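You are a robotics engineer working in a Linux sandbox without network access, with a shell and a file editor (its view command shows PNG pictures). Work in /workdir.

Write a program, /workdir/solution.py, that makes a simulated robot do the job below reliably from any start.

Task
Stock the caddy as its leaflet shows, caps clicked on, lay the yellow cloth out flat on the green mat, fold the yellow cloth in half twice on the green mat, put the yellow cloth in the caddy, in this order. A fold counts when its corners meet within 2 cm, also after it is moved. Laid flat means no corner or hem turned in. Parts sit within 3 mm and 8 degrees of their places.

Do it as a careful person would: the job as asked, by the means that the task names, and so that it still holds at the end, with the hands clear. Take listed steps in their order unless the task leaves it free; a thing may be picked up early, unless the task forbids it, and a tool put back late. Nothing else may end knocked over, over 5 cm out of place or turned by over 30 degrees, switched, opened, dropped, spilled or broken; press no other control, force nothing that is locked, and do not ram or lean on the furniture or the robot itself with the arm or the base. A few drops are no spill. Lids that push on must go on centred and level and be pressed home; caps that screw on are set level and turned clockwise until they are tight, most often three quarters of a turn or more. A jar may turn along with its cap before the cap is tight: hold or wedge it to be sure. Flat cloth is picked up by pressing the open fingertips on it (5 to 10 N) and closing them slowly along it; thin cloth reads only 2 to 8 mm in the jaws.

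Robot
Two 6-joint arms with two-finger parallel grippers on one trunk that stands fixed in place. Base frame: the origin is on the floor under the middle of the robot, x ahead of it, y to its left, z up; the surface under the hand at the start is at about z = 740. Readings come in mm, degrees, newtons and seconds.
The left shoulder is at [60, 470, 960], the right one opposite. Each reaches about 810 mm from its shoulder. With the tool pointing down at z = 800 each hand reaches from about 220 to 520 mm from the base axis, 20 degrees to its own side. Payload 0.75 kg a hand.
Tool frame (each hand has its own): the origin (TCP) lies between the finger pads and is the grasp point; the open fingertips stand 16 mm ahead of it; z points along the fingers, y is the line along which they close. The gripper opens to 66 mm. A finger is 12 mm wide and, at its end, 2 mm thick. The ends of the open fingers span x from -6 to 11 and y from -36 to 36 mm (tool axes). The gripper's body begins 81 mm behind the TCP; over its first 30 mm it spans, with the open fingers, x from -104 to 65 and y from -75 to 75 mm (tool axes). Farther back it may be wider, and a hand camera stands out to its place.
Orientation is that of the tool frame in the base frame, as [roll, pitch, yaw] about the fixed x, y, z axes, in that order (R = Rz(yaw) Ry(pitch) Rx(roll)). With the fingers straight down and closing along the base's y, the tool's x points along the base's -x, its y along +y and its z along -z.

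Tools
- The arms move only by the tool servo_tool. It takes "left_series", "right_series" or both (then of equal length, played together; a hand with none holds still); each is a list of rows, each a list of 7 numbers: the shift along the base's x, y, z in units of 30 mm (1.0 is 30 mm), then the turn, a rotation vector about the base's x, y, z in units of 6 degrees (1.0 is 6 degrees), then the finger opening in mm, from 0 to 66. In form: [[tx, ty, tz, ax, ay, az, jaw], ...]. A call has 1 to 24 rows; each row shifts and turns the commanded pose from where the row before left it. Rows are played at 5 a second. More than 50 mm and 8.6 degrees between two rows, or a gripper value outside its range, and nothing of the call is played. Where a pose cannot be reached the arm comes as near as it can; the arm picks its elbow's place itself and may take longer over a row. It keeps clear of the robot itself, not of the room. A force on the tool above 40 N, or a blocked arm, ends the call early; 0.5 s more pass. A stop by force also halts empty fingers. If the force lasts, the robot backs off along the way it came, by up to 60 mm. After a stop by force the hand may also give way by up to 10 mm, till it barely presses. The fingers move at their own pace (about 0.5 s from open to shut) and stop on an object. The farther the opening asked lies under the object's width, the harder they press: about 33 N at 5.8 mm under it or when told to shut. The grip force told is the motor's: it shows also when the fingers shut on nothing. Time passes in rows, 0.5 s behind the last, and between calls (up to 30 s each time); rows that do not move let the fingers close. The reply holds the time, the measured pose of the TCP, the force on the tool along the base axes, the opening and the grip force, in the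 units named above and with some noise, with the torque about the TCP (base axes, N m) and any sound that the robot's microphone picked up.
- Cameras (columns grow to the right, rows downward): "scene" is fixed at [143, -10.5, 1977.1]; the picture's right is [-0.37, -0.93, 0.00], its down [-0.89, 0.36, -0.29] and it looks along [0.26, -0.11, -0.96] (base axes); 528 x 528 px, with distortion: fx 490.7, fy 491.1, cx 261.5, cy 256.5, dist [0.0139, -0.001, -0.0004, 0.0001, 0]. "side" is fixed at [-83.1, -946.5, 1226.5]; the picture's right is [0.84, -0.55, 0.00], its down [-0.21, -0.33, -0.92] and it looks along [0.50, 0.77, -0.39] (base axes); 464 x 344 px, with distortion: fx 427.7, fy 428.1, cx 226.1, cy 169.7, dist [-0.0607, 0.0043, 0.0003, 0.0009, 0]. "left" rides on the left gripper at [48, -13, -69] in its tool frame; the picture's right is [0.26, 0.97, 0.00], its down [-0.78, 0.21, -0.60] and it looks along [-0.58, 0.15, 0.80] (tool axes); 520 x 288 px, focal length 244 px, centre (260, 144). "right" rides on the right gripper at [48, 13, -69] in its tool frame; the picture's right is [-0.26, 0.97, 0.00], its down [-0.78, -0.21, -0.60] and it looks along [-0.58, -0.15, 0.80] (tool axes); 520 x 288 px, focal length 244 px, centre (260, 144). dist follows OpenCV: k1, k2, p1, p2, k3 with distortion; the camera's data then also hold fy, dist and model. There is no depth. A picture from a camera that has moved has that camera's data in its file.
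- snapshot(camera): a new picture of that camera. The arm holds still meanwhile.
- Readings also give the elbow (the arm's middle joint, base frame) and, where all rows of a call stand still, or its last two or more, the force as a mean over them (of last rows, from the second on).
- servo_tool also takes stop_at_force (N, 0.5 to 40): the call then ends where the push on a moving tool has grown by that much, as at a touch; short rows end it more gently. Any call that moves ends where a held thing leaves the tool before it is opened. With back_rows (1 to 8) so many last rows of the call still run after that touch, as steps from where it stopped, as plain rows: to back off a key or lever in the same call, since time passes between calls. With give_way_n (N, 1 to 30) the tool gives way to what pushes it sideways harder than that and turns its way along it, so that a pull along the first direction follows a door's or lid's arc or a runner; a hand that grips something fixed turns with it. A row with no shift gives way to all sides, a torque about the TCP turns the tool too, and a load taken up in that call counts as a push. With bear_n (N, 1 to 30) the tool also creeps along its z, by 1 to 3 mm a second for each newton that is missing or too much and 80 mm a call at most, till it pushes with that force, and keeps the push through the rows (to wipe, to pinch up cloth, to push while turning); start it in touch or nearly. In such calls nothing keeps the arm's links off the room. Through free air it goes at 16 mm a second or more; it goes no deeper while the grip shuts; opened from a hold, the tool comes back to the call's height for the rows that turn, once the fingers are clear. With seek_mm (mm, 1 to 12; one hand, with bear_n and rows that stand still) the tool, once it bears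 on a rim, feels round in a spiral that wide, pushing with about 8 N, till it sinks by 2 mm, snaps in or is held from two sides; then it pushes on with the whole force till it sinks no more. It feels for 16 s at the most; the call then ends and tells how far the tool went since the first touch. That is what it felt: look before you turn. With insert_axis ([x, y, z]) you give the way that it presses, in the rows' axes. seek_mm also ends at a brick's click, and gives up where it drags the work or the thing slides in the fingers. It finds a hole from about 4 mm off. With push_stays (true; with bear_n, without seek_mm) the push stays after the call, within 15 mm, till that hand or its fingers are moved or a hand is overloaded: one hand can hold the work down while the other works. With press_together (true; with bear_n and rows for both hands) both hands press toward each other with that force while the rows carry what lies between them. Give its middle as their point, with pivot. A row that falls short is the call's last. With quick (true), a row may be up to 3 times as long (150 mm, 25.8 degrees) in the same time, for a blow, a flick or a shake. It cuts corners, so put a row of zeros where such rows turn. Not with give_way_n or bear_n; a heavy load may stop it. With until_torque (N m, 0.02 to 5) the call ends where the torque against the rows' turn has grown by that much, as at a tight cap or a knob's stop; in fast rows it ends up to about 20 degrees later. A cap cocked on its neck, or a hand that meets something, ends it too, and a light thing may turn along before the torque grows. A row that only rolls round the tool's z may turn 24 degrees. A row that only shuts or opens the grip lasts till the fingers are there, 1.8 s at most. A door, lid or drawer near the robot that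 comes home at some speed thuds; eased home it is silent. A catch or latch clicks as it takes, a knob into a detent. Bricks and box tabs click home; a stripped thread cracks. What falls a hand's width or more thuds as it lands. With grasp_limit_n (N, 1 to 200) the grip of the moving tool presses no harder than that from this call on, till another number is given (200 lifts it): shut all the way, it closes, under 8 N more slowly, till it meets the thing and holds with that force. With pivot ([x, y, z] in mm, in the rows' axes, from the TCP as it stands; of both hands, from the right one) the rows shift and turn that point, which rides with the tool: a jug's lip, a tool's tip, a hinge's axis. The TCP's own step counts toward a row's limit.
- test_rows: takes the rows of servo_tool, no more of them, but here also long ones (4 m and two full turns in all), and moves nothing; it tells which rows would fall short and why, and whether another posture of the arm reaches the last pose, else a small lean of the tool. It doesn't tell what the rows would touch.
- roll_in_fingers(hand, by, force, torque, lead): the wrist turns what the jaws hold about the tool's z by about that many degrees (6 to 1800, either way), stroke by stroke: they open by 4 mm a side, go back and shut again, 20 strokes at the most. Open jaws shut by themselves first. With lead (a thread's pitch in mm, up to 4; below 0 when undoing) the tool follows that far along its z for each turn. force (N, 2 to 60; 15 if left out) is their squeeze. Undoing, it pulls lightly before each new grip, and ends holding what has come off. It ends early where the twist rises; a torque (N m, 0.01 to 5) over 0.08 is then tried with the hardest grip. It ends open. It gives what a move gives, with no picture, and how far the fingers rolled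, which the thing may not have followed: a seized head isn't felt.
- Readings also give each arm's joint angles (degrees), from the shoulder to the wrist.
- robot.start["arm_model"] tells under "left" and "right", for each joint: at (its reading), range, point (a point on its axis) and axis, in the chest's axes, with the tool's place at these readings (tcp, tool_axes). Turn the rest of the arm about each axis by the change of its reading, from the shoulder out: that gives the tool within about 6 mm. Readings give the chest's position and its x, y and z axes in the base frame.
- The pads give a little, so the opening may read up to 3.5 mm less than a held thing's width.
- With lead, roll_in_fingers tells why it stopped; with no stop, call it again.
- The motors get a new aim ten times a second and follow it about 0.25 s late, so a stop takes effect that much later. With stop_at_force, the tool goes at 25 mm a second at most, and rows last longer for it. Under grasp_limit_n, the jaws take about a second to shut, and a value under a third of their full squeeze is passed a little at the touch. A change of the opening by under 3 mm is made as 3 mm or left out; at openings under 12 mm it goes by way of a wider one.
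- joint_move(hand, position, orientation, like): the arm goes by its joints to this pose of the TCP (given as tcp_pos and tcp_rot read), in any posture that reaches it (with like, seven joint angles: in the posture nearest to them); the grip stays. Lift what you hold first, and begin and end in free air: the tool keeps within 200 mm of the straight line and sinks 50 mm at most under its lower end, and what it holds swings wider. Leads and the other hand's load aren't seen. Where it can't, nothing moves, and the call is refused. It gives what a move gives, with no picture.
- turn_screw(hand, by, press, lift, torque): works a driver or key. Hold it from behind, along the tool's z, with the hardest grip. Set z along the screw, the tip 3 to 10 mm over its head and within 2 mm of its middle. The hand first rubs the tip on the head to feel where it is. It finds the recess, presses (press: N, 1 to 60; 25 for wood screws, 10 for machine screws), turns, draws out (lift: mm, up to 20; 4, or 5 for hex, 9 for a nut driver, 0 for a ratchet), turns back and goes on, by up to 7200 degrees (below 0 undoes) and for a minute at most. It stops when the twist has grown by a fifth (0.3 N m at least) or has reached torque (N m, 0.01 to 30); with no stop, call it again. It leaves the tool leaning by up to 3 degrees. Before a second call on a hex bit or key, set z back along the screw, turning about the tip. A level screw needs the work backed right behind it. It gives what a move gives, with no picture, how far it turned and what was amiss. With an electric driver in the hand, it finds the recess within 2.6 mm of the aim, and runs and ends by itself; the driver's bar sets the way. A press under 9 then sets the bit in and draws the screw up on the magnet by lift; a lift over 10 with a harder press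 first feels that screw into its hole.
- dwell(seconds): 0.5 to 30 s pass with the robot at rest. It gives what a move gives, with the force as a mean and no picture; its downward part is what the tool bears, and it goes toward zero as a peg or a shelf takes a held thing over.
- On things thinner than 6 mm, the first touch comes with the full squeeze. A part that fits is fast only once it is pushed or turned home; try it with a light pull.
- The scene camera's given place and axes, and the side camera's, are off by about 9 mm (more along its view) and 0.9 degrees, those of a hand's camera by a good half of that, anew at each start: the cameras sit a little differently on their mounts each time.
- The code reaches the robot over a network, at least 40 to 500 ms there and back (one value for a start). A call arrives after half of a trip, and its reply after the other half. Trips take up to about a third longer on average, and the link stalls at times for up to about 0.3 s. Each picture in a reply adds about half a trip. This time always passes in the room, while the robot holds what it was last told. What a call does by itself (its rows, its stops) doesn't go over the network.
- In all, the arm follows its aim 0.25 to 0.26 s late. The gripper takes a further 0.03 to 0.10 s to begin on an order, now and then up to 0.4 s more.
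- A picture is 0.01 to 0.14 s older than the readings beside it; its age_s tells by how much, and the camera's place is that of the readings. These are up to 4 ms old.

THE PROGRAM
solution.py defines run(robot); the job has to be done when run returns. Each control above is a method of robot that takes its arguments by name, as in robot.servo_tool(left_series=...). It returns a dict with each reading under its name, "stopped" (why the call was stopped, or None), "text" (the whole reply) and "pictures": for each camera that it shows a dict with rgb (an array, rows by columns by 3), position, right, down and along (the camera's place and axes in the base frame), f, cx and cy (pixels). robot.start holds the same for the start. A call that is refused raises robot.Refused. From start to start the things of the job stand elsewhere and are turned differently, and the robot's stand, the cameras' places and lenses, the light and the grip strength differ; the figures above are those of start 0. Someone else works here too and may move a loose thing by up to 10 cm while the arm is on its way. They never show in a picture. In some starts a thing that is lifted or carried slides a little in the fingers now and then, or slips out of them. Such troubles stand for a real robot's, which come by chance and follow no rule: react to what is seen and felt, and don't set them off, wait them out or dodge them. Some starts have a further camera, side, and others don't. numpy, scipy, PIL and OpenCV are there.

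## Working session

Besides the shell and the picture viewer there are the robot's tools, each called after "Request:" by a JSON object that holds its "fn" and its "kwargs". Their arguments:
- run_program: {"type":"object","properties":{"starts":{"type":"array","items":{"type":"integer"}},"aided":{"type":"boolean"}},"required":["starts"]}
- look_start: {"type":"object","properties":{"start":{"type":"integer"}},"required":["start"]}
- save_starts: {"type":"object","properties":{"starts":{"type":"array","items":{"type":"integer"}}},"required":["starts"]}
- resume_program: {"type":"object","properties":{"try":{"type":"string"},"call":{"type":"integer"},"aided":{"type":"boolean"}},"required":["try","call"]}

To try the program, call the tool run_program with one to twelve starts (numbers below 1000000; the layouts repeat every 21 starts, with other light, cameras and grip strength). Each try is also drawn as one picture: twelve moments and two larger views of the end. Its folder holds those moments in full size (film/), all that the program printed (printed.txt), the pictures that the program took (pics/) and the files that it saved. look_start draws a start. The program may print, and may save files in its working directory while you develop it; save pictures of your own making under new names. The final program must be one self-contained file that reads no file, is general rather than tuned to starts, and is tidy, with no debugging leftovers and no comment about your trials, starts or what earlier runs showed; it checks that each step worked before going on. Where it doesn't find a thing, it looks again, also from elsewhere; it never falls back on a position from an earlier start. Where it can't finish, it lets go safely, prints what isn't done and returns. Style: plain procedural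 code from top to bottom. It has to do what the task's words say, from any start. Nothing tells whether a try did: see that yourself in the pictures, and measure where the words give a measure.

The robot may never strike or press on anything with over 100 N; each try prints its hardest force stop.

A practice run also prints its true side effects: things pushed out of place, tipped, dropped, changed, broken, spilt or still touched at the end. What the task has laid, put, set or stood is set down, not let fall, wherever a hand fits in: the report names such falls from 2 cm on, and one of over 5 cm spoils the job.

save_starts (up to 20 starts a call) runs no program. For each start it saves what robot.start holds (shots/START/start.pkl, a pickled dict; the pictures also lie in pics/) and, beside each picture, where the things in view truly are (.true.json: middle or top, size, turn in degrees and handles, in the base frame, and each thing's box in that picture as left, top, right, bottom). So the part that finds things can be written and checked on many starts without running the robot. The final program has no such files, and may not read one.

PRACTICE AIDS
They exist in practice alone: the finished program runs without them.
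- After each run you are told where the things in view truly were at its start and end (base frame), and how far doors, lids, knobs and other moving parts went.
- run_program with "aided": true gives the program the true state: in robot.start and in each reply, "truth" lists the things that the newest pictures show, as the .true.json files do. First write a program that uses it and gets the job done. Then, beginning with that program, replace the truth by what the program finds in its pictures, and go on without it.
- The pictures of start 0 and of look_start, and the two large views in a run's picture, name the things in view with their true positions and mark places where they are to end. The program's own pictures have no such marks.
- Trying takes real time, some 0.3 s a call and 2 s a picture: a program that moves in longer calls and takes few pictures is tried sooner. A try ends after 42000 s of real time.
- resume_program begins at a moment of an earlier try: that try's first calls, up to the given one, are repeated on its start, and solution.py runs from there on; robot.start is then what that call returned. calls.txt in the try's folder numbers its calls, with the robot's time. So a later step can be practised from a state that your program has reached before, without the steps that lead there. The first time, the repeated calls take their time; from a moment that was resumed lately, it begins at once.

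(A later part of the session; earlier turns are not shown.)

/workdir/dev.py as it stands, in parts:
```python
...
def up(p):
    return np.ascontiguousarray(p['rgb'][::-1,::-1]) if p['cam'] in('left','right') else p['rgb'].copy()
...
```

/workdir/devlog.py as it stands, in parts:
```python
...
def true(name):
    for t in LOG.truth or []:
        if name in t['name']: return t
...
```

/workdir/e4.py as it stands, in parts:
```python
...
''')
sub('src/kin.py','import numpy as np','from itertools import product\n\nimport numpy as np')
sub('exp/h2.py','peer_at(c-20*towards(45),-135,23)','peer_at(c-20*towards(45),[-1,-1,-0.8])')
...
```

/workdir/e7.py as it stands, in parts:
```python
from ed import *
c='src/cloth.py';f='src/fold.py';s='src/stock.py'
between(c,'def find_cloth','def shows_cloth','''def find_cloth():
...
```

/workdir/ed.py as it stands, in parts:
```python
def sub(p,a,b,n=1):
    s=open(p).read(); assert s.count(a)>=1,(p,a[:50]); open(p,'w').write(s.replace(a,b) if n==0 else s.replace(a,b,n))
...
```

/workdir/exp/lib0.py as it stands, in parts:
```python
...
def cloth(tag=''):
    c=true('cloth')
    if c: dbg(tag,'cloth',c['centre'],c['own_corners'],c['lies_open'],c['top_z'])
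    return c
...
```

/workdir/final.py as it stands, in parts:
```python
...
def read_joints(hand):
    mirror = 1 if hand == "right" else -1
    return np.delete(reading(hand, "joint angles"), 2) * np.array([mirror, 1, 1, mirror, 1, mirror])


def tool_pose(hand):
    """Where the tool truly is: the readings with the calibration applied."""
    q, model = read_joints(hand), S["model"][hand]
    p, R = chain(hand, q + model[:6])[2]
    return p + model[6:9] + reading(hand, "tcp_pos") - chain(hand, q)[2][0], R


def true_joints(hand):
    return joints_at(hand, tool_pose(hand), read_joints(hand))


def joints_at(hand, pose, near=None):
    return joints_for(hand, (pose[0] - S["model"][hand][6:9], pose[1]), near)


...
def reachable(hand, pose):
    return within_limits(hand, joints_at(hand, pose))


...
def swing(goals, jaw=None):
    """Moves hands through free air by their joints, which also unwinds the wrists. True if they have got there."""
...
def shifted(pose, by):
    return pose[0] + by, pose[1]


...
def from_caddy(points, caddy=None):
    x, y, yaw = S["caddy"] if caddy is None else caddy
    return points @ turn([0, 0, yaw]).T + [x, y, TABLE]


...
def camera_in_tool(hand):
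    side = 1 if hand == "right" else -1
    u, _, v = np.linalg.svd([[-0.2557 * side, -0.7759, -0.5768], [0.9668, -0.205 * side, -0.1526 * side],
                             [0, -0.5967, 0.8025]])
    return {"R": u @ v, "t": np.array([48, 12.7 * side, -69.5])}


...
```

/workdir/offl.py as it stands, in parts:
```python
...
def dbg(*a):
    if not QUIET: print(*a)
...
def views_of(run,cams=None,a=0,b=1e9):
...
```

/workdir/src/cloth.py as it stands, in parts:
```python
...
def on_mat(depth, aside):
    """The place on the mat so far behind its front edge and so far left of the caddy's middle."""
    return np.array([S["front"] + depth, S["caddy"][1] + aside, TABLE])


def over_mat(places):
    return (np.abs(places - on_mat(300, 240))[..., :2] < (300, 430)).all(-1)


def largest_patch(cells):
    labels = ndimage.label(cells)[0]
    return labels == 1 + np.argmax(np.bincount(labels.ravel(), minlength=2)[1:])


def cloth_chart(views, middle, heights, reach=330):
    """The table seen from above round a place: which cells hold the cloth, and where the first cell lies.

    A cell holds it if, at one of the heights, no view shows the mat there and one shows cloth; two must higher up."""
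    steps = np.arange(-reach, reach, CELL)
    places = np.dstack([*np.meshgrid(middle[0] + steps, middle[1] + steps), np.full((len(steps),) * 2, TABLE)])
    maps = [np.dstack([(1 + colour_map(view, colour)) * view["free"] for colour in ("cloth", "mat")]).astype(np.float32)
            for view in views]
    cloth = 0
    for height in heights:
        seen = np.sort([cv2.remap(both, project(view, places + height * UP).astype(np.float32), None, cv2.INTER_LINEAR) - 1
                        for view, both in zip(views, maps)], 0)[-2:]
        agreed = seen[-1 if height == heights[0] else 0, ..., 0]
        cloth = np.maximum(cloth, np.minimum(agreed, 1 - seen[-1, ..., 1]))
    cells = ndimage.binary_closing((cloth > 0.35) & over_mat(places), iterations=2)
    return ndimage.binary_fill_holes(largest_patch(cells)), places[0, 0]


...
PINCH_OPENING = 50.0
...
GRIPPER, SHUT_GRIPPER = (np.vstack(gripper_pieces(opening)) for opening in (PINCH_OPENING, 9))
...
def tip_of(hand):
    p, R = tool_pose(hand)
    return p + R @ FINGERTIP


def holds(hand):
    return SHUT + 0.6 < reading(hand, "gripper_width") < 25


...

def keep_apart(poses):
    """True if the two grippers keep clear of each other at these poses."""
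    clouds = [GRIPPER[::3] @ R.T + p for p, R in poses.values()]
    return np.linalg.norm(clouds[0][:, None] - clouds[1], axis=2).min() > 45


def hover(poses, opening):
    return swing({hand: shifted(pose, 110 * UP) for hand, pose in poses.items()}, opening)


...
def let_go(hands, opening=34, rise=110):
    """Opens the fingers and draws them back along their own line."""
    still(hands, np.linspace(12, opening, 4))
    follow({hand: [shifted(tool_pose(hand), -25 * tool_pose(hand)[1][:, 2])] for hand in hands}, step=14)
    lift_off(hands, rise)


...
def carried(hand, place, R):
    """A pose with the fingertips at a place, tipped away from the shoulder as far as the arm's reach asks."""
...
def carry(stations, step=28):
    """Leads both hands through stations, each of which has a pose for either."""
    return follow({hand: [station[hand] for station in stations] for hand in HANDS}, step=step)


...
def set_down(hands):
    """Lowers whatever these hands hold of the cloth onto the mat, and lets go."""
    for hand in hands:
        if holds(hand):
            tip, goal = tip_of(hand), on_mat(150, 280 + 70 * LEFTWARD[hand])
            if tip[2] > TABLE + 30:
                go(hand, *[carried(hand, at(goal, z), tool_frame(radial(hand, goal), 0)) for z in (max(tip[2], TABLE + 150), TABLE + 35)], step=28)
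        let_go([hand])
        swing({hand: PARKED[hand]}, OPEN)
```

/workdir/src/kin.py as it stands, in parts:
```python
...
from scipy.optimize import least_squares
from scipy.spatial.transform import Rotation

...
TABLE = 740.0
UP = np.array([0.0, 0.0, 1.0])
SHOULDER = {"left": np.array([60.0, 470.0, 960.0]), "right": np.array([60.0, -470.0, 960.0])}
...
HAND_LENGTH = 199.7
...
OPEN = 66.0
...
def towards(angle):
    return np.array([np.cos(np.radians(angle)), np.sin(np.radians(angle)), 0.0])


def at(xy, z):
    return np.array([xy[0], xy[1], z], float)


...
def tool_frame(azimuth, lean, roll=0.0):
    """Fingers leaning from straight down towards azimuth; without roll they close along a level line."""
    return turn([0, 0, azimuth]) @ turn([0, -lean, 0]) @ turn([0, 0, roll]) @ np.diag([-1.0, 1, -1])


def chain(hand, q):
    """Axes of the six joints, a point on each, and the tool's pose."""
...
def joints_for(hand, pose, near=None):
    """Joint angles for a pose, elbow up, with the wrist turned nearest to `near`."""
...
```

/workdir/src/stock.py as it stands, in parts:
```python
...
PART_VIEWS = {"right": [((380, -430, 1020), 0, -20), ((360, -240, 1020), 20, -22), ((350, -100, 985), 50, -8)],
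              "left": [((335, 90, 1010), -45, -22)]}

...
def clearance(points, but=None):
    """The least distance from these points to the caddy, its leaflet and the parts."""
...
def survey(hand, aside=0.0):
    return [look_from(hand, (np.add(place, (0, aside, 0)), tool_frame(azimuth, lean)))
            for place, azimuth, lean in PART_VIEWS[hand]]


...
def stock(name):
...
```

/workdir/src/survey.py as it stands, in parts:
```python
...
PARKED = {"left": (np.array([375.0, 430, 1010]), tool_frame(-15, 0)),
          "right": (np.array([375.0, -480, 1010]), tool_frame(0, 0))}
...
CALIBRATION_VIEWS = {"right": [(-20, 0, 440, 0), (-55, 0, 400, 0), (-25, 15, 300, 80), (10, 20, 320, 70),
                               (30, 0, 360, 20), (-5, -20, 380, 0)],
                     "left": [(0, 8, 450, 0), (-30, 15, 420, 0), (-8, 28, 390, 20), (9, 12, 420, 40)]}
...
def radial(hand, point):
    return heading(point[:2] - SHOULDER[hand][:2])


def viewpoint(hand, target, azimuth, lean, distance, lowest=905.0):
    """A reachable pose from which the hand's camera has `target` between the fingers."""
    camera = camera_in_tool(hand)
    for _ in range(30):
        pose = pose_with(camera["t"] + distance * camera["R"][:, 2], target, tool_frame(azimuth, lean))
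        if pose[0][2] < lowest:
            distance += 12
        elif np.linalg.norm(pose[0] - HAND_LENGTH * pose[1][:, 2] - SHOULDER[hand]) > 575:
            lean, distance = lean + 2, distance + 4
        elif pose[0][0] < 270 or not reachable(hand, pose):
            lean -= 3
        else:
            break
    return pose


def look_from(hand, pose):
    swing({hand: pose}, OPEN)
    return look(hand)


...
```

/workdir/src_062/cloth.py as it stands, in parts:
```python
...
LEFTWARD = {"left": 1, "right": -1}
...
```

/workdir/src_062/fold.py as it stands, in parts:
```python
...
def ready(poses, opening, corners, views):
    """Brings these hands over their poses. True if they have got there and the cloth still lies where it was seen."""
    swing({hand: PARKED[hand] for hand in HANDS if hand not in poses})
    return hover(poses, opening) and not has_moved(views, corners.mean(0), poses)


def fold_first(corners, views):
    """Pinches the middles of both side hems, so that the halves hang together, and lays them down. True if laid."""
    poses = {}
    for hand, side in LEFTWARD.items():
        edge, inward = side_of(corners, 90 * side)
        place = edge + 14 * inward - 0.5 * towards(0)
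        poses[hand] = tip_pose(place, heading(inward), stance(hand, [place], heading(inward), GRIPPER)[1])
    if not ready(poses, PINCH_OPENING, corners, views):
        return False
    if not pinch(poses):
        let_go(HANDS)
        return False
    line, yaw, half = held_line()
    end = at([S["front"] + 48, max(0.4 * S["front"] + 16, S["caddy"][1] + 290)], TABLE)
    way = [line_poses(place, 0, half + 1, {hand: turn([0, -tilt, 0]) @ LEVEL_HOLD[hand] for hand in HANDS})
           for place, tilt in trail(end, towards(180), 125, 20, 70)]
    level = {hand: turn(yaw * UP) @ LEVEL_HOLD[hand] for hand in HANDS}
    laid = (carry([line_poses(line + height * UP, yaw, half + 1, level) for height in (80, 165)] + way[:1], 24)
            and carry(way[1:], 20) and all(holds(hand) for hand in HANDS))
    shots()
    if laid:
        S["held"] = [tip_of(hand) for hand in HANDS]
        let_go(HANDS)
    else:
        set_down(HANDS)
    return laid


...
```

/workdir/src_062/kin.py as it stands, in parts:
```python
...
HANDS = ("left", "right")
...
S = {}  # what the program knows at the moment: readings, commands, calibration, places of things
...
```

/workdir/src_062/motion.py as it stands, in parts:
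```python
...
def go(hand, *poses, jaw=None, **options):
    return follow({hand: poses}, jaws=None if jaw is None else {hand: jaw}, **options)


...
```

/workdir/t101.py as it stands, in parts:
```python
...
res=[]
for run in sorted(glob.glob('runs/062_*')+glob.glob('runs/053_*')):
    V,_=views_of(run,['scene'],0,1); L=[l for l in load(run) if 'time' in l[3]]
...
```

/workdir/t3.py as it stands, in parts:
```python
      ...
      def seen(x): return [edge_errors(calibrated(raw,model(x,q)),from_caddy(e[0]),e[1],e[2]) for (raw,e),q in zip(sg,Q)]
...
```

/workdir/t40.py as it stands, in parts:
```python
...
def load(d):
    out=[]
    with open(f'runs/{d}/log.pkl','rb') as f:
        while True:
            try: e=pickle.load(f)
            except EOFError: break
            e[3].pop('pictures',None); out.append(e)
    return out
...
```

```bash
cd /workdir && cat > t102.py <<'E'
from offl import *
G=GRIPPER[::3]
def gap(ql,qr):
    c=[G@R.T+p for p,R in (chain('left',ql)[2],chain('right',qr)[2])]
    return np.linalg.norm(c[0][:,None]-c[1],axis=2).min()
def path(*qs):
    return round(min(gap(*[x+(y-x)*s for x,y in zip(a,b)]) for a,b in zip(qs,qs[1:]) for s in np.linspace(0,1,13)))
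for run,i,j in [('053_start43',448,450),('053_start61',305,305),('062_start87',354,354),('053_start57',425,425),('053_start46',359,359),('062_start98',313,313),('053_start49',385,385),('062_start101',370,370),('053_start57',341,341),('053_start58',354,354),('062_start96',288,288)]:
    V,_=views_of('runs/'+run,['scene'],0,1); L=[l for l in load('runs/'+run) if 'time' in l[3]]
    def q(r,h): S['reading']=r; return read_joints(h)+S['model'][h][:6]
    a=[l[3] for l in L if l[0]<i][-1]; b=[l[3] for l in L if l[0]<=j][-1]
    qa=[q(a,h) for h in HANDS];qb=[q(b,h) for h in HANDS]
    out=[path(qa,qb),path(qa,[qb[0],qa[1]],qb),path(qa,[qa[0],qb[1]],qb)]
    for by in (50,80):
        qw=[joints_for(h,shifted(chain(h,x)[2],by*LEFTWARD[h]*towards(90))) for h,x in zip(HANDS,qb)]
        out.append(path(qa,qw,qb))
    print(run,i,out,[chain(h,x)[2][0].round() for h,x in zip(HANDS,qa)],[chain(h,x)[2][0].round() for h,x in zip(HANDS,qb)])
E
python3 t102.py
```

```text
053_start43 448 [9, 23, 2, 10, 11] [array([ 248.,  190., 1076.]), array([ 246., -191., 1074.])] [array([443.,  93., 874.]), array([281., 122., 874.])]
053_start61 305 [8, 51, 3, 46, 51] [array([ 279.,  156., 1074.]), array([ 284., -229., 1081.])] [array([488.,  47., 862.]), array([300.,  11., 867.])]
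062_start87 354 [8, 18, 59, 48, 73] [array([ 355.,  189., 1074.]), array([ 344., -193., 1074.])] [array([357., -73., 864.]), array([ 545., -116.,  864.])]
053_start57 425 [13, 4, 107, 51, 75] [array([ 319.,  210., 1074.]), array([ 315., -176., 1078.])] [array([333., -94., 865.]), array([571., -80., 865.])]
053_start46 359 [13, 4, 61, 46, 61] [array([ 386.,  227., 1078.]), array([ 370., -153., 1079.])] [array([376., -26., 861.]), array([583., -63., 865.])]
062_start98 313 [19, 48, 40, 50, 50] [array([ 239.,  233., 1077.]), array([ 235., -146., 1075.])] [array([435.,  49., 860.]), array([306., -77., 864.])]
053_start49 385 [22, 95, 6, 58, 81] [array([ 308.,  203., 1076.]), array([ 302., -179., 1077.])] [array([530.,  99., 863.]), array([307.,  88., 865.])]
062_start101 370 [23, 41, 53, 53, 53] [array([ 265.,  301., 1078.]), array([ 259.,  -86., 1082.])] [array([434.,  74., 863.]), array([307., -11., 858.])]
053_start57 341 [23, 51, 49, 60, 60] [array([ 207.,  251., 1078.]), array([ 205., -134., 1078.])] [array([395.,  24., 861.]), array([ 283., -110.,  871.])]
053_start58 354 [27, 56, 59, 60, 60] [array([ 214.,  244., 1077.]), array([ 206., -134., 1075.])] [array([389.,  93., 864.]), array([294., -70., 872.])]
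062_start96 288 [27, 47, 29, 49, 49] [array([ 276.,  241., 1076.]), array([ 268., -142., 1075.])] [array([484.,  14., 862.]), array([330., -49., 867.])]
```

```bash
cd /workdir && python3 - <<'E'
s=open('t102.py').read()
s=s.replace("""    for by in (50,80):
        qw=[joints_for(h,shifted(chain(h,x)[2],by*LEFTWARD[h]*towards(90))) for h,x in zip(HANDS,qb)]""","""    for by in ([(0,80,0),(0,-80,0)],[(0,120,0),(0,0,0)],[(0,160,60),(0,0,0)],[(0,0,0),(0,-160,60)],[(0,80,160),(0,0,0)]):
        qw=[joints_for(h,shifted(chain(h,x)[2],np.array(d))) for h,x,d in zip(HANDS,qb,by)]""")
s=s.replace(",[chain(h,x)[2][0].round() for h,x in zip(HANDS,qa)]","")
open('t102.py','w').write(s)
E
python3 t102.py
```

```text
053_start43 448 [9, 23, 2, 11, 9, 17, 16, 18] [array([443.,  93., 874.]), array([281., 122., 874.])]
053_start61 305 [8, 51, 3, 51, 51, 51, 51, 43] [array([488.,  47., 862.]), array([300.,  11., 867.])]
062_start87 354 [8, 18, 59, 73, 61, 77, 72, 56] [array([357., -73., 864.]), array([ 545., -116.,  864.])]
053_start57 425 [13, 4, 107, 75, 67, 83, 72, 54] [array([333., -94., 865.]), array([571., -80., 865.])]
053_start46 359 [13, 4, 61, 61, 59, 61, 61, 61] [array([376., -26., 861.]), array([583., -63., 865.])]
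062_start98 313 [19, 48, 40, 50, 50, 50, 50, 50] [array([435.,  49., 860.]), array([306., -77., 864.])]
053_start49 385 [22, 95, 6, 81, 54, 77, 86, 65] [array([530.,  99., 863.]), array([307.,  88., 865.])]
062_start101 370 [23, 41, 53, 53, 53, 53, 53, 53] [array([434.,  74., 863.]), array([307., -11., 858.])]
053_start57 341 [23, 51, 49, 60, 60, 60, 60, 60] [array([395.,  24., 861.]), array([ 283., -110.,  871.])]
053_start58 354 [27, 56, 59, 60, 60, 60, 60, 60] [array([389.,  93., 864.]), array([294., -70., 872.])]
062_start96 288 [27, 47, 29, 49, 49, 49, 49, 46] [array([484.,  14., 862.]), array([330., -49., 867.])]
```

```bash
cd /workdir && rm -rf src_pre063 && cp -r src src_pre063 && cat ed.py && cat > /tmp/e1.py <<'E'
from ed import *
# --- survey: keep the wrist off its end stop
sub('src/survey.py','''        elif np.linalg.norm(pose[0] - HAND_LENGTH * pose[1][:, 2] - SHOULDER[hand]) > 575:
            lean, distance = lean + 2, distance + 4
        elif pose[0][0] < 270 or not reachable(hand, pose):
''','''        elif np.linalg.norm(pose[0] - HAND_LENGTH * pose[1][:, 2] - SHOULDER[hand]) > 575 or wrist_bend > 119:
            lean, distance = lean + 2, distance + 4
        elif (pose[0][0] < 270 or not reachable(hand, pose)) and wrist_bend < 113:
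''')
sub('src/survey.py','''tool_frame(azimuth, lean))
        if pose[0][2] < lowest:''','''tool_frame(azimuth, lean))
        wrist_bend = joints_at(hand, pose)[4]
        if pose[0][2] < lowest:''')
# --- cloth
sub('src/cloth.py','''    A cell holds it if, at one of the heights, no view shows the mat there and one shows cloth; two must higher up."""''',
'''    A cell holds it if, at one of the heights, no view shows the mat there and one shows cloth; two must higher up.
    So does a cell that is hidden from view and has cloth round it."""''')
sub('src/cloth.py','''    cells = ndimage.binary_closing((cloth > 0.35) & over_mat(places), iterations=2)
    return ndimage.binary_fill_holes(largest_patch(cells)), places[0, 0]
''','''    cells = largest_patch(ndimage.binary_closing((cloth > 0.35) & over_mat(places), iterations=2))
    if cells.any() and len(heights) == 1:
        hull = cv2.fillConvexPoly(np.zeros(cells.shape, np.uint8), cv2.convexHull(np.argwhere(cells.T).astype(np.int32)), 1)
        cells = largest_patch(cells | (hull > 0) & (seen[0, ..., 0] < 0) & (seen[-1].max(-1) < 0.35))
    return ndimage.binary_fill_holes(cells), places[0, 0]
''')
sub('src/cloth.py','''def keep_apart(poses):
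    """True if the two grippers keep clear of each other at these poses."""
    clouds = [GRIPPER[::3] @ R.T + p for p, R in poses.values()]
    return np.linalg.norm(clouds[0][:, None] - clouds[1], axis=2).min() > 45


def hover(poses, opening):
    return swing({hand: shifted(pose, 110 * UP) for hand, pose in poses.items()}, opening)
''','''def gap_between(*poses):
    """The least distance between two grippers at these poses."""
    return cdist(*[GRIPPER[::3] @ R.T + p for p, R in poses]).min()


def keep_apart(poses):
    return gap_between(*poses.values()) > 45


def hover(poses, opening):
    """Brings hands over these poses, one after the other if they would pass too near. True if they have got there."""
    goals = {hand: shifted(pose, 110 * UP) for hand, pose in poses.items()}
    if len(goals) == 2:
        lefts, rights = ([chain(hand, q)[2] for q in np.linspace(true_joints(hand), joints_at(hand, goals[hand]), 13)]
                         for hand in HANDS)
        gaps = np.array([[gap_between(left, right) for right in rights] for left in lefts])
        if gaps.diagonal().min() < 35:
            first = "left" if min(*gaps[:, 0], *gaps[-1]) > min(*gaps[0], *gaps[:, -1]) else "right"
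            dbg("one by one", first)
            swing({first: goals[first]}, opening)
    return swing(goals, opening)
''')
sub('src/kin.py','from scipy.spatial.transform','from scipy.spatial.distance import cdist\nfrom scipy.spatial.transform')
sub('src/cloth.py','''    for hand in hands:
        if holds(hand):
            tip, goal = tip_of(hand), on_mat(150, 280 + 70 * LEFTWARD[hand])
            if tip[2] > TABLE + 30:
                go(hand, *[carried(hand, at(goal, z), tool_frame(radial(hand, goal), 0)) for z in (max(tip[2], TABLE + 150), TABLE + 35)], step=28)
        let_go([hand])
        swing({hand: PARKED[hand]}, OPEN)
''','''    height = min(tip_of(hand)[2] for hand in hands) - TABLE
    if height > 35 and len(hands) == 2:
        for drop in np.linspace(height - 35, 0, 8):
            poses = {hand: shifted(tool_pose(hand), -drop * UP) for hand in hands}
            if min(clearance(GRIPPER @ R.T + p) for p, R in poses.values()) > 10:
                break
        carry([poses])
    elif height > 35 and holds(*hands):
        (hand,), goal = hands, on_mat(150, 280)
        frame = tool_frame(radial(hand, goal), 0)
        go(hand, *[carried(hand, goal + z * UP, frame) for z in (max(height, 150), 35)], step=28)
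    let_go(hands)
    swing({hand: PARKED[hand] for hand in hands}, OPEN)
''')
E
python3 /tmp/e1.py; cat > t103.py <<'E'
from offl import *
import glob,json
V,_=views_of('runs/062_start93',['scene'],0,1)
feet=[]
for f in sorted(glob.glob('shots/*/start.pkl')):
    d=f.rsplit('/',1)[0]
    for j in glob.glob(d+'/pics/*.true.json')+glob.glob(d+'/*.true.json'):
        T=json.load(open(j)); T=T if isinstance(T,list) else T.get('things',T)
        for t in T:
            if any(k in t['name'] for k in('bottle','swab','brush','puffer','cap')): feet.append(tuple(np.round(t['centre'][:2])))
feet=np.array(sorted(set(feet)));print(len(feet),feet.min(0),feet.max(0))
for place,az,lean in (((335,90,1010),-45,-22),((335,150,1000),-45,-16),((335,130,990),-45,-14),((345,130,1000),-48,-14)):
    pose=(np.array(place,float),tool_frame(az,lean)); cam=camera_in_tool('left')
    c=(np.c_[feet,np.full(len(feet),760)]-(pose[0]+pose[1]@cam['t']))@(pose[1]@cam['R']); px=c[:,:2]/c[:,2:]*244
    ok=(abs(px)<[245,130]).all(1)
    print(place,az,lean,[round(joints_at('left',shifted(pose,[0,a,0]))[4]) for a in(40,0,-60)],[(y,round(ok[(feet[:,1]>y)&(feet[:,1]<=y+100)].mean(),2)) for y in range(-300,200,100) if ((feet[:,1]>y)&(feet[:,1]<=y+100)).any()])
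bad=[]
for f in feet:
    for d in (0,30,-30):
        t=at(f,770); p=viewpoint('right',t,radial('right',t)+d,5,200,890); q=joints_at('right',p)
        if not reachable('right',p) or p[0][0]<255 or p[0][2]<889: bad.append((tuple(f),d,p[0].round(),q.round()))
print(len(bad),len(feet)*3); [print(*b) for b in bad[:25]]
E
python3 t103.py
```

```text
def sub(p,a,b,n=1):
    s=open(p).read(); assert s.count(a)>=1,(p,a[:50]); open(p,'w').write(s.replace(a,b) if n==0 else s.replace(a,b,n))
def between(p,a,b,new):
    s=open(p).read(); i=s.index(a); j=s.index(b,i) if b else len(s); open(p,'w').write(s[:i]+new+s[j:])
145 [ 264. -513.] [510.  80.]
(335, 90, 1010) -45 -22 [116, 126, 133] [(-300, np.float64(0.5)), (-200, np.float64(1.0)), (-100, np.float64(1.0)), (0, np.float64(1.0))]
(335, 150, 1000) -45 -16 [100, 104, 112] [(-300, np.float64(0.27)), (-200, np.float64(1.0)), (-100, np.float64(1.0)), (0, np.float64(1.0))]
(335, 130, 990) -45 -14 [98, 101, 111] [(-300, np.float64(0.31)), (-200, np.float64(1.0)), (-100, np.float64(1.0)), (0, np.float64(1.0))]
(345, 130, 1000) -48 -14 [100, 104, 116] [(-300, np.float64(0.46)), (-200, np.float64(1.0)), (-100, np.float64(1.0)), (0, np.float64(1.0))]
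13 435
(np.float64(264.0), np.float64(6.0)) 0 [213. -33. 962.] [ 70.  38.  54.   1. 108.   4.]
(np.float64(264.0), np.float64(6.0)) 30 [238. -35. 963.] [ 72.  42.  48. -11. 113. -27.]
(np.float64(264.0), np.float64(6.0)) -30 [201.  -2. 962.] [ 69.  42.  47.  11. 108.  34.]
(np.float64(284.0), np.float64(-47.0)) 0 [252. -53. 933.] [ 65.  46.  48.   1. 115.   3.]
(np.float64(284.0), np.float64(-47.0)) -30 [251. -33. 961.] [ 61.  48.  38.  16. 120.  33.]
(np.float64(290.0), np.float64(63.0)) 0 [232.   8. 960.] [ 70.  48.  36.   1. 112.   3.]
(np.float64(290.0), np.float64(63.0)) -30 [197.  34. 957.] [ 73.  44.  42.   6. 102.  37.]
(np.float64(293.0), np.float64(7.0)) 0 [240. -29. 962.] [ 67.  42.  47.   1. 111.   4.]
(np.float64(293.0), np.float64(7.0)) -30 [229.   2. 962.] [ 66.  47.  38.  11. 112.  35.]
(np.float64(293.0), np.float64(8.0)) 0 [240. -28. 962.] [ 67.  42.  46.   1. 112.   4.]
(np.float64(293.0), np.float64(8.0)) -30 [229.   3. 962.] [ 66.  47.  37.  11. 113.  35.]
(np.float64(294.0), np.float64(38.0)) 0 [234. -16. 960.] [ 69.  40.  50.   1. 105.   4.]
(np.float64(294.0), np.float64(38.0)) -30 [215.  21. 960.] [ 69.  47.  37.   9. 108.  36.]
```

```bash
cd /workdir && cat >> t103.py <<'E'
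new=viewpoint; s=open('src_pre063/survey.py').read(); exec(s[s.index('def viewpoint'):s.index('def look_from')]); old=viewpoint
print('----'); n=0
for f in feet:
    for d in (0,30,-30):
        t=at(f,770); a,b=[v('right',t,radial('right',t)+d,5,200,890) for v in (old,new)]
        if np.linalg.norm(a[0]-b[0])>1:
            n+=1
            if d==0: print(f,d,*[(p[0].round(),joints_at('right',p)[[2,4]].round(),round(np.degrees(np.arccos(-p[1][2,2])))) for p in(a,b)])
print(n)
for run in sorted(glob.glob('runs/062_*'))[:6]:
    V,_=views_of(run,['scene'],0,1)
    for h in HANDS:
        keep=S['model'][h]; S['model'][h]=np.zeros(15)
        for az,lean,dist,x in CALIBRATION_VIEWS[h]:
            t=from_caddy(np.array([x,0,10.])); a,b=[v(h,t,radial(h,t)+az,lean,dist) for v in(old,new)]
            if np.linalg.norm(a[0]-b[0])>1: print(run,h,az,lean,a[0].round(),b[0].round())
        S['model'][h]=keep
E
python3 t103.py | sed -n '/----/,$p'
```

```text
----
[ 280. -174.] 0 (array([ 271., -144.,  930.]), array([ 66., 118.]), 43) (array([ 266., -151.,  930.]), array([ 72., 113.]), 40)
[284. -47.] 0 (array([248., -51., 961.]), array([ 41., 122.]), 30) (array([252., -53., 933.]), array([ 48., 115.]), 29)
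[295. -78.] 0 (array([268., -66., 958.]), array([ 36., 128.]), 35) (array([266., -78., 930.]), array([ 54., 114.]), 31)
[295. -77.] 0 (array([259., -79., 961.]), array([ 53., 117.]), 30) (array([266., -77., 930.]), array([ 54., 114.]), 31)
10
```

```bash
cd /workdir && cat > /tmp/e2.py <<'E'
from ed import *
sub('src/stock.py','((335, 90, 1010), -45, -22)','((345, 130, 1000), -48, -14)')
F='src/fold.py'
# fold 1
sub(F,'place = edge + 14 * inward - 0.5 * towards(0)','place = edge + 14 * inward + 0.7 * towards(0)')
sub(F,'if not ready(poses, PINCH_OPENING, corners, views):','if not ready(poses, PINCH_OPENING, corners, views):')
E
python3 /tmp/e2.py; grep -n "PINCH_OPENING\|TOP_OPENING" src/*.py; cat t92.py; python3 t92.py 050 053 054 | cut -c1-170
```

```text
src/cloth.py:169:PINCH_OPENING = 50.0
src/cloth.py:171:GRIPPER, SHUT_GRIPPER = (np.vstack(gripper_pieces(opening)) for opening in (PINCH_OPENING, 9))
src/fold.py:4:TOP_OPENING = 46.0
src/fold.py:11:        ends = [side * TOP_OPENING / 2 * towards(azimuth + 90) for side in (-1, 1)]
src/fold.py:84:            let_go([hand], TOP_OPENING + 8, 5)
src/fold.py:125:           step=10, jaws=dict.fromkeys(HANDS, TOP_OPENING), rest=1, push=-3 * UP)
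src/fold.py:212:    if not hover(poses, TOP_OPENING):
src/fold.py:368:    if not ready(poses, PINCH_OPENING, corners, views):
import sys,re,glob,ast,numpy as np
np.set_printoptions(precision=0,suppress=True,linewidth=200)
for r in sys.argv[1:]:
  for d in sorted(glob.glob(f'runs/{r}_start*')):
    f=re.sub(r'\n(?!\[\d+ \d+s\])',' ',open(d+'/dbg.txt').read()).split('\n');flat=None
    for i,l in enumerate(f):
        m=re.match(r'\[(\d+) \d+s\] (see \d+|FOLD\d) (\[\[.*?\]\]) ([\d.]+) ([\d.]+)',l)
        if ' pinch ' in l: pin=re.findall(r"array\(\[(.*?)\]\), ([\d.]+)",l)
        if not m: continue
        c=np.array(ast.literal_eval(m[3]),float)
        if m[2].startswith('see'):
            mid=c.mean(0);order=[int(np.argmax((c-mid)@v)) for v in ([-1,1,0],[1,1,0],[1,-1,0],[-1,-1,0])];flat=c[order]
        elif m[2]=='FOLD1' and flat is not None:
            g=c[order];NL,FL,FR,NR=flat
            yaw=np.degrees(np.arctan2(*((FL+FR-NL-NR)[1::-1])));yaw2=np.degrees(np.arctan2(*((FL+NL-FR-NR)[1::-1])))-90
            P=[np.array([float(x) for x in p[0].split(',')]) for p in pin]
            dl=np.linalg.norm((P[0]-FL)[:2])-np.linalg.norm((P[0]-NL)[:2]);dr=np.linalg.norm((P[1]-FR)[:2])-np.linalg.norm((P[1]-NR)[:2])
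            print(f'{d[5:]:12} {m[1]:>4} mid {flat.mean(0)[:2]} yaw {yaw:3.0f} {yaw2:3.0f} w {pin[0][1]:>4} {pin[1][1]} pinch F-N {dl:3.0f} {dr:3.0f} | F-N: L {(g[1]-g[0])[:2]} R {(g[2]-g[3])[:2]} z {flat[:,2]-740}{g[:,2]-740} y {g[:,1].mean():.0f}',f[i+1].split(']]')[-1]);flat=None
050_start1    147 mid [423.  16.] yaw   4   1 w  2.4 2.4 pinch F-N  -6  -3 | F-N: L [1. 9.] R [0. 6.] z [2. 3. 1. 1.][1. 4. 5. 1.] y 109 
050_start10   166 mid [410.  48.] yaw   2   4 w  2.5 2.5 pinch F-N  -8   5 | F-N: L [-12.  -6.] R [1. 2.] z [12. 22.  4.  1.][ 1. 27.  6.  1.] y 112 
050_start11   151 mid [417. 124.] yaw  -3  -4 w  2.6 2.6 pinch F-N -11   5 | F-N: L [2. 2.] R [2. 2.] z [1. 1. 1. 5.][1. 2. 2. 1.] y 120 
050_start15   137 mid [432.  23.] yaw  -1  -1 w  2.5 2.5 pinch F-N   5  -4 | F-N: L [3. 1.] R [3. 0.] z [1. 1. 1. 1.][1. 3. 4. 1.] y 115 
050_start17   288 mid [464.  -2.] yaw  10  12 w  2.8 2.5 pinch F-N -12  10 | F-N: L [-4. -2.] R [ 26. -23.] z [ 1. 11.  1.  1.][ 2. 12.  4.  8.] y 124 
050_start19   221 mid [398. -10.] yaw  -1  -1 w 11.1 11.2 pinch F-N  -8  -6 | F-N: L [-7. -1.] R [-13.  -5.] z [13.  1. 19.  1.][ 1.  3. 18.  7.] y 120 
050_start2    190 mid [450.  87.] yaw  -6  -5 w  2.5 2.5 pinch F-N   4   9 | F-N: L [  1. -10.] R [ 1. -3.] z [1. 1. 1. 1.][1. 2. 9. 8.] y 115 
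050_start3    229 mid [502.  14.] yaw  -0  -3 w  2.6 3.1 pinch F-N   6 -10 | F-N: L [-4.  1.] R [-13.   8.] z [13.  1.  9.  1.][ 1.  9. 14. 11.] y 136 
050_start5    149 mid [433.  33.] yaw  -3   0 w  2.5 2.5 pinch F-N   2  -1 | F-N: L [ -1. -32.] R [1. 0.] z [9. 1. 1. 5.][1. 4. 2. 1.] y 118 
050_start6    128 mid [445.  49.] yaw   0   0 w  2.5 2.5 pinch F-N  -7  -6 | F-N: L [-2. -2.] R [2. 1.] z [1. 9. 2. 1.][ 2. 11.  4.  1.] y 112 
050_start7    158 mid [415.  12.] yaw   1   0 w  2.6 2.6 pinch F-N  -6  -5 | F-N: L [4. 1.] R [2. 5.] z [1. 1. 1. 1.][2. 3. 2. 1.] y 122 
050_start9    267 mid [444.  48.] yaw  -1  -0 w  2.4 2.4 pinch F-N  -3  -2 | F-N: L [ 2. -6.] R [-2. -2.] z [2. 1. 1. 1.][1. 2. 2. 1.] y 121 
053_start43   786 mid [437.  30.] yaw  -2  -3 w  2.7 2.7 pinch F-N  -3  -1 | F-N: L [3. 2.] R [ 1. 10.] z [ 1.  7. 11.  5.][ 7.  8. 18.  4.] y 119  [-1. -8. -5. -9.]
053_start46   448 mid [442.  38.] yaw  -2  -3 w  2.4 2.4 pinch F-N   3   1 | F-N: L [3. 2.] R [6. 3.] z [1. 5. 4. 6.][2. 4. 6. 3.] y 116  [ -5. -10.  -5.  -8.]
053_start47   467 mid [439.   4.] yaw   1   0 w  2.5 2.5 pinch F-N   3   4 | F-N: L [-2. -5.] R [1. 1.] z [ 1. 11.  7.  1.][ 5. 16.  9.  8.] y 124  [ -5. -10.  -3.  -9.]
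053_start48   418 mid [442.  50.] yaw   3   2 w  2.4 2.7 pinch F-N -10  -0 | F-N: L [-1.  0.] R [-3.  8.] z [ 1.  1. 10.  1.][ 4.  6. 15.  5.] y 118  [ -5.  -9.  -8. -11.
053_start49   461 mid [446.  39.] yaw   0   1 w  2.5 10.0 pinch F-N  -1 -11 | F-N: L [ 8. -5.] R [ 1. -6.] z [9. 1. 1. 1.][1. 1. 2. 1.] y 121  [-3. -5. -7. -7.]
053_start50   575 mid [467.  41.] yaw  -1  -1 w  2.7 2.7 pinch F-N   1  -1 | F-N: L [ 2. -1.] R [1. 1.] z [1. 1. 1. 1.][1. 2. 2. 1.] y 114  [ -5. -10.  -7. -10.]
053_start54   359 mid [442.  38.] yaw   2   1 w  2.6 2.6 pinch F-N  -2  -5 | F-N: L [3. 3.] R [-4.  5.] z [ 1.  1. 13.  1.][ 1.  2. 14.  5.] y 118  [ -6. -10.  -6.  -6.]
053_start56   467 mid [429.  -8.] yaw  -3  -6 w  2.4 2.4 pinch F-N  -3  -1 | F-N: L [7. 8.] R [2. 3.] z [3. 2. 3. 1.][5. 6. 6. 3.] y 118  [-6. -8. -7. -6.]
053_start57   584 mid [433.  46.] yaw   5   2 w  2.6 2.6 pinch F-N  12  -7 | F-N: L [18. 14.] R [3. 4.] z [1. 1. 1. 2.][8. 5. 2. 1.] y 114  [-3. -8. -5. -7.]
053_start58   439 mid [491.  22.] yaw  -5  -6 w  2.7 2.7 pinch F-N  -8  -9 | F-N: L [2. 1.] R [-2.  1.] z [4. 8. 1. 2.][ 1. 12.  3.  1.] y 120  [ -5.  -9.  -5. -10.]
053_start61   404 mid [439. -11.] yaw  -3  -1 w  2.6 2.6 pinch F-N -13   5 | F-N: L [ -6. -12.] R [ 0. -3.] z [ 1. 18.  1.  2.][ 1. 24.  3.  1.] y 115  [ -3. -11.  -4.  -
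053_start61   899 mid [433. -10.] yaw  -1  -1 w  2.6 2.6 pinch F-N  -7  -2 | F-N: L [8. 9.] R [4. 1.] z [1. 1. 1. 1.][11.  8.  2.  1.] y 116  [-2. -9. -5. -8.]
054_start42   138 mid [478. -26.] yaw  -1  -2 w  2.5 2.5 pinch F-N  -6  -1 | F-N: L [-16.  11.] R [1. 6.] z [ 5. 10.  1.  1.][1. 9. 3. 1.] y 117  [ 1. -9. -7. -3.]
054_start65   265 mid [432.  86.] yaw  -5  -7 w  2.7 2.7 pinch F-N  -1  -1 | F-N: L [15. 11.] R [3. 7.] z [ 7. 10.  1.  9.][ 1. 13.  8.  4.] y 114  [-5. -5. -9. -5.]
054_start69   297 mid [443.  40.] yaw  -0  -1 w  2.6 2.6 pinch F-N  -1   1 | F-N: L [  3. -10.] R [-13.  -5.] z [1. 9. 1. 1.][ 6. 16.  2.  6.] y 111  [ -1. -10.  -5.  -5.
054_start75   173 mid [427.  22.] yaw   3   2 w  3.5 2.6 pinch F-N  -8  -3 | F-N: L [-10.   3.] R [1. 7.] z [ 1. 11.  1.  1.][ 1. 11.  3.  3.] y 118  [ 5. -8. -8. -9.]
054_start78   314 mid [436.  11.] yaw   1   2 w  2.7 2.7 pinch F-N -12   6 | F-N: L [-29.  15.] R [ 8. 10.] z [5. 4. 1. 1.][1. 5. 3. 9.] y 119  [ 3. -6.  0. -2.]
054_start79   227 mid [428.  24.] yaw  -2  -2 w  2.7 2.4 pinch F-N   2  -6 | F-N: L [  4. -10.] R [-11. -12.] z [ 2. 10.  2. 12.][ 1. 13.  3.  1.] y 114  [ 3. -5. -4.  4.
054_start80   235 mid [438.  26.] yaw  -3  -2 w  2.7 2.7 pinch F-N  -6  -6 | F-N: L [ 3. -2.] R [ 3. -3.] z [1. 1. 1. 1.][2. 2. 2. 1.] y 119  [ -5. -11.  -6.  -6.]
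054_start83   327 mid [443.  17.] yaw  -2  -3 w  2.5 2.5 pinch F-N  -3  -4 | F-N: L [15. 12.] R [5. 7.] z [1. 1. 1. 1.][4. 2. 1. 1.] y 118  [ -1. -10.  -6.  -8.]
```

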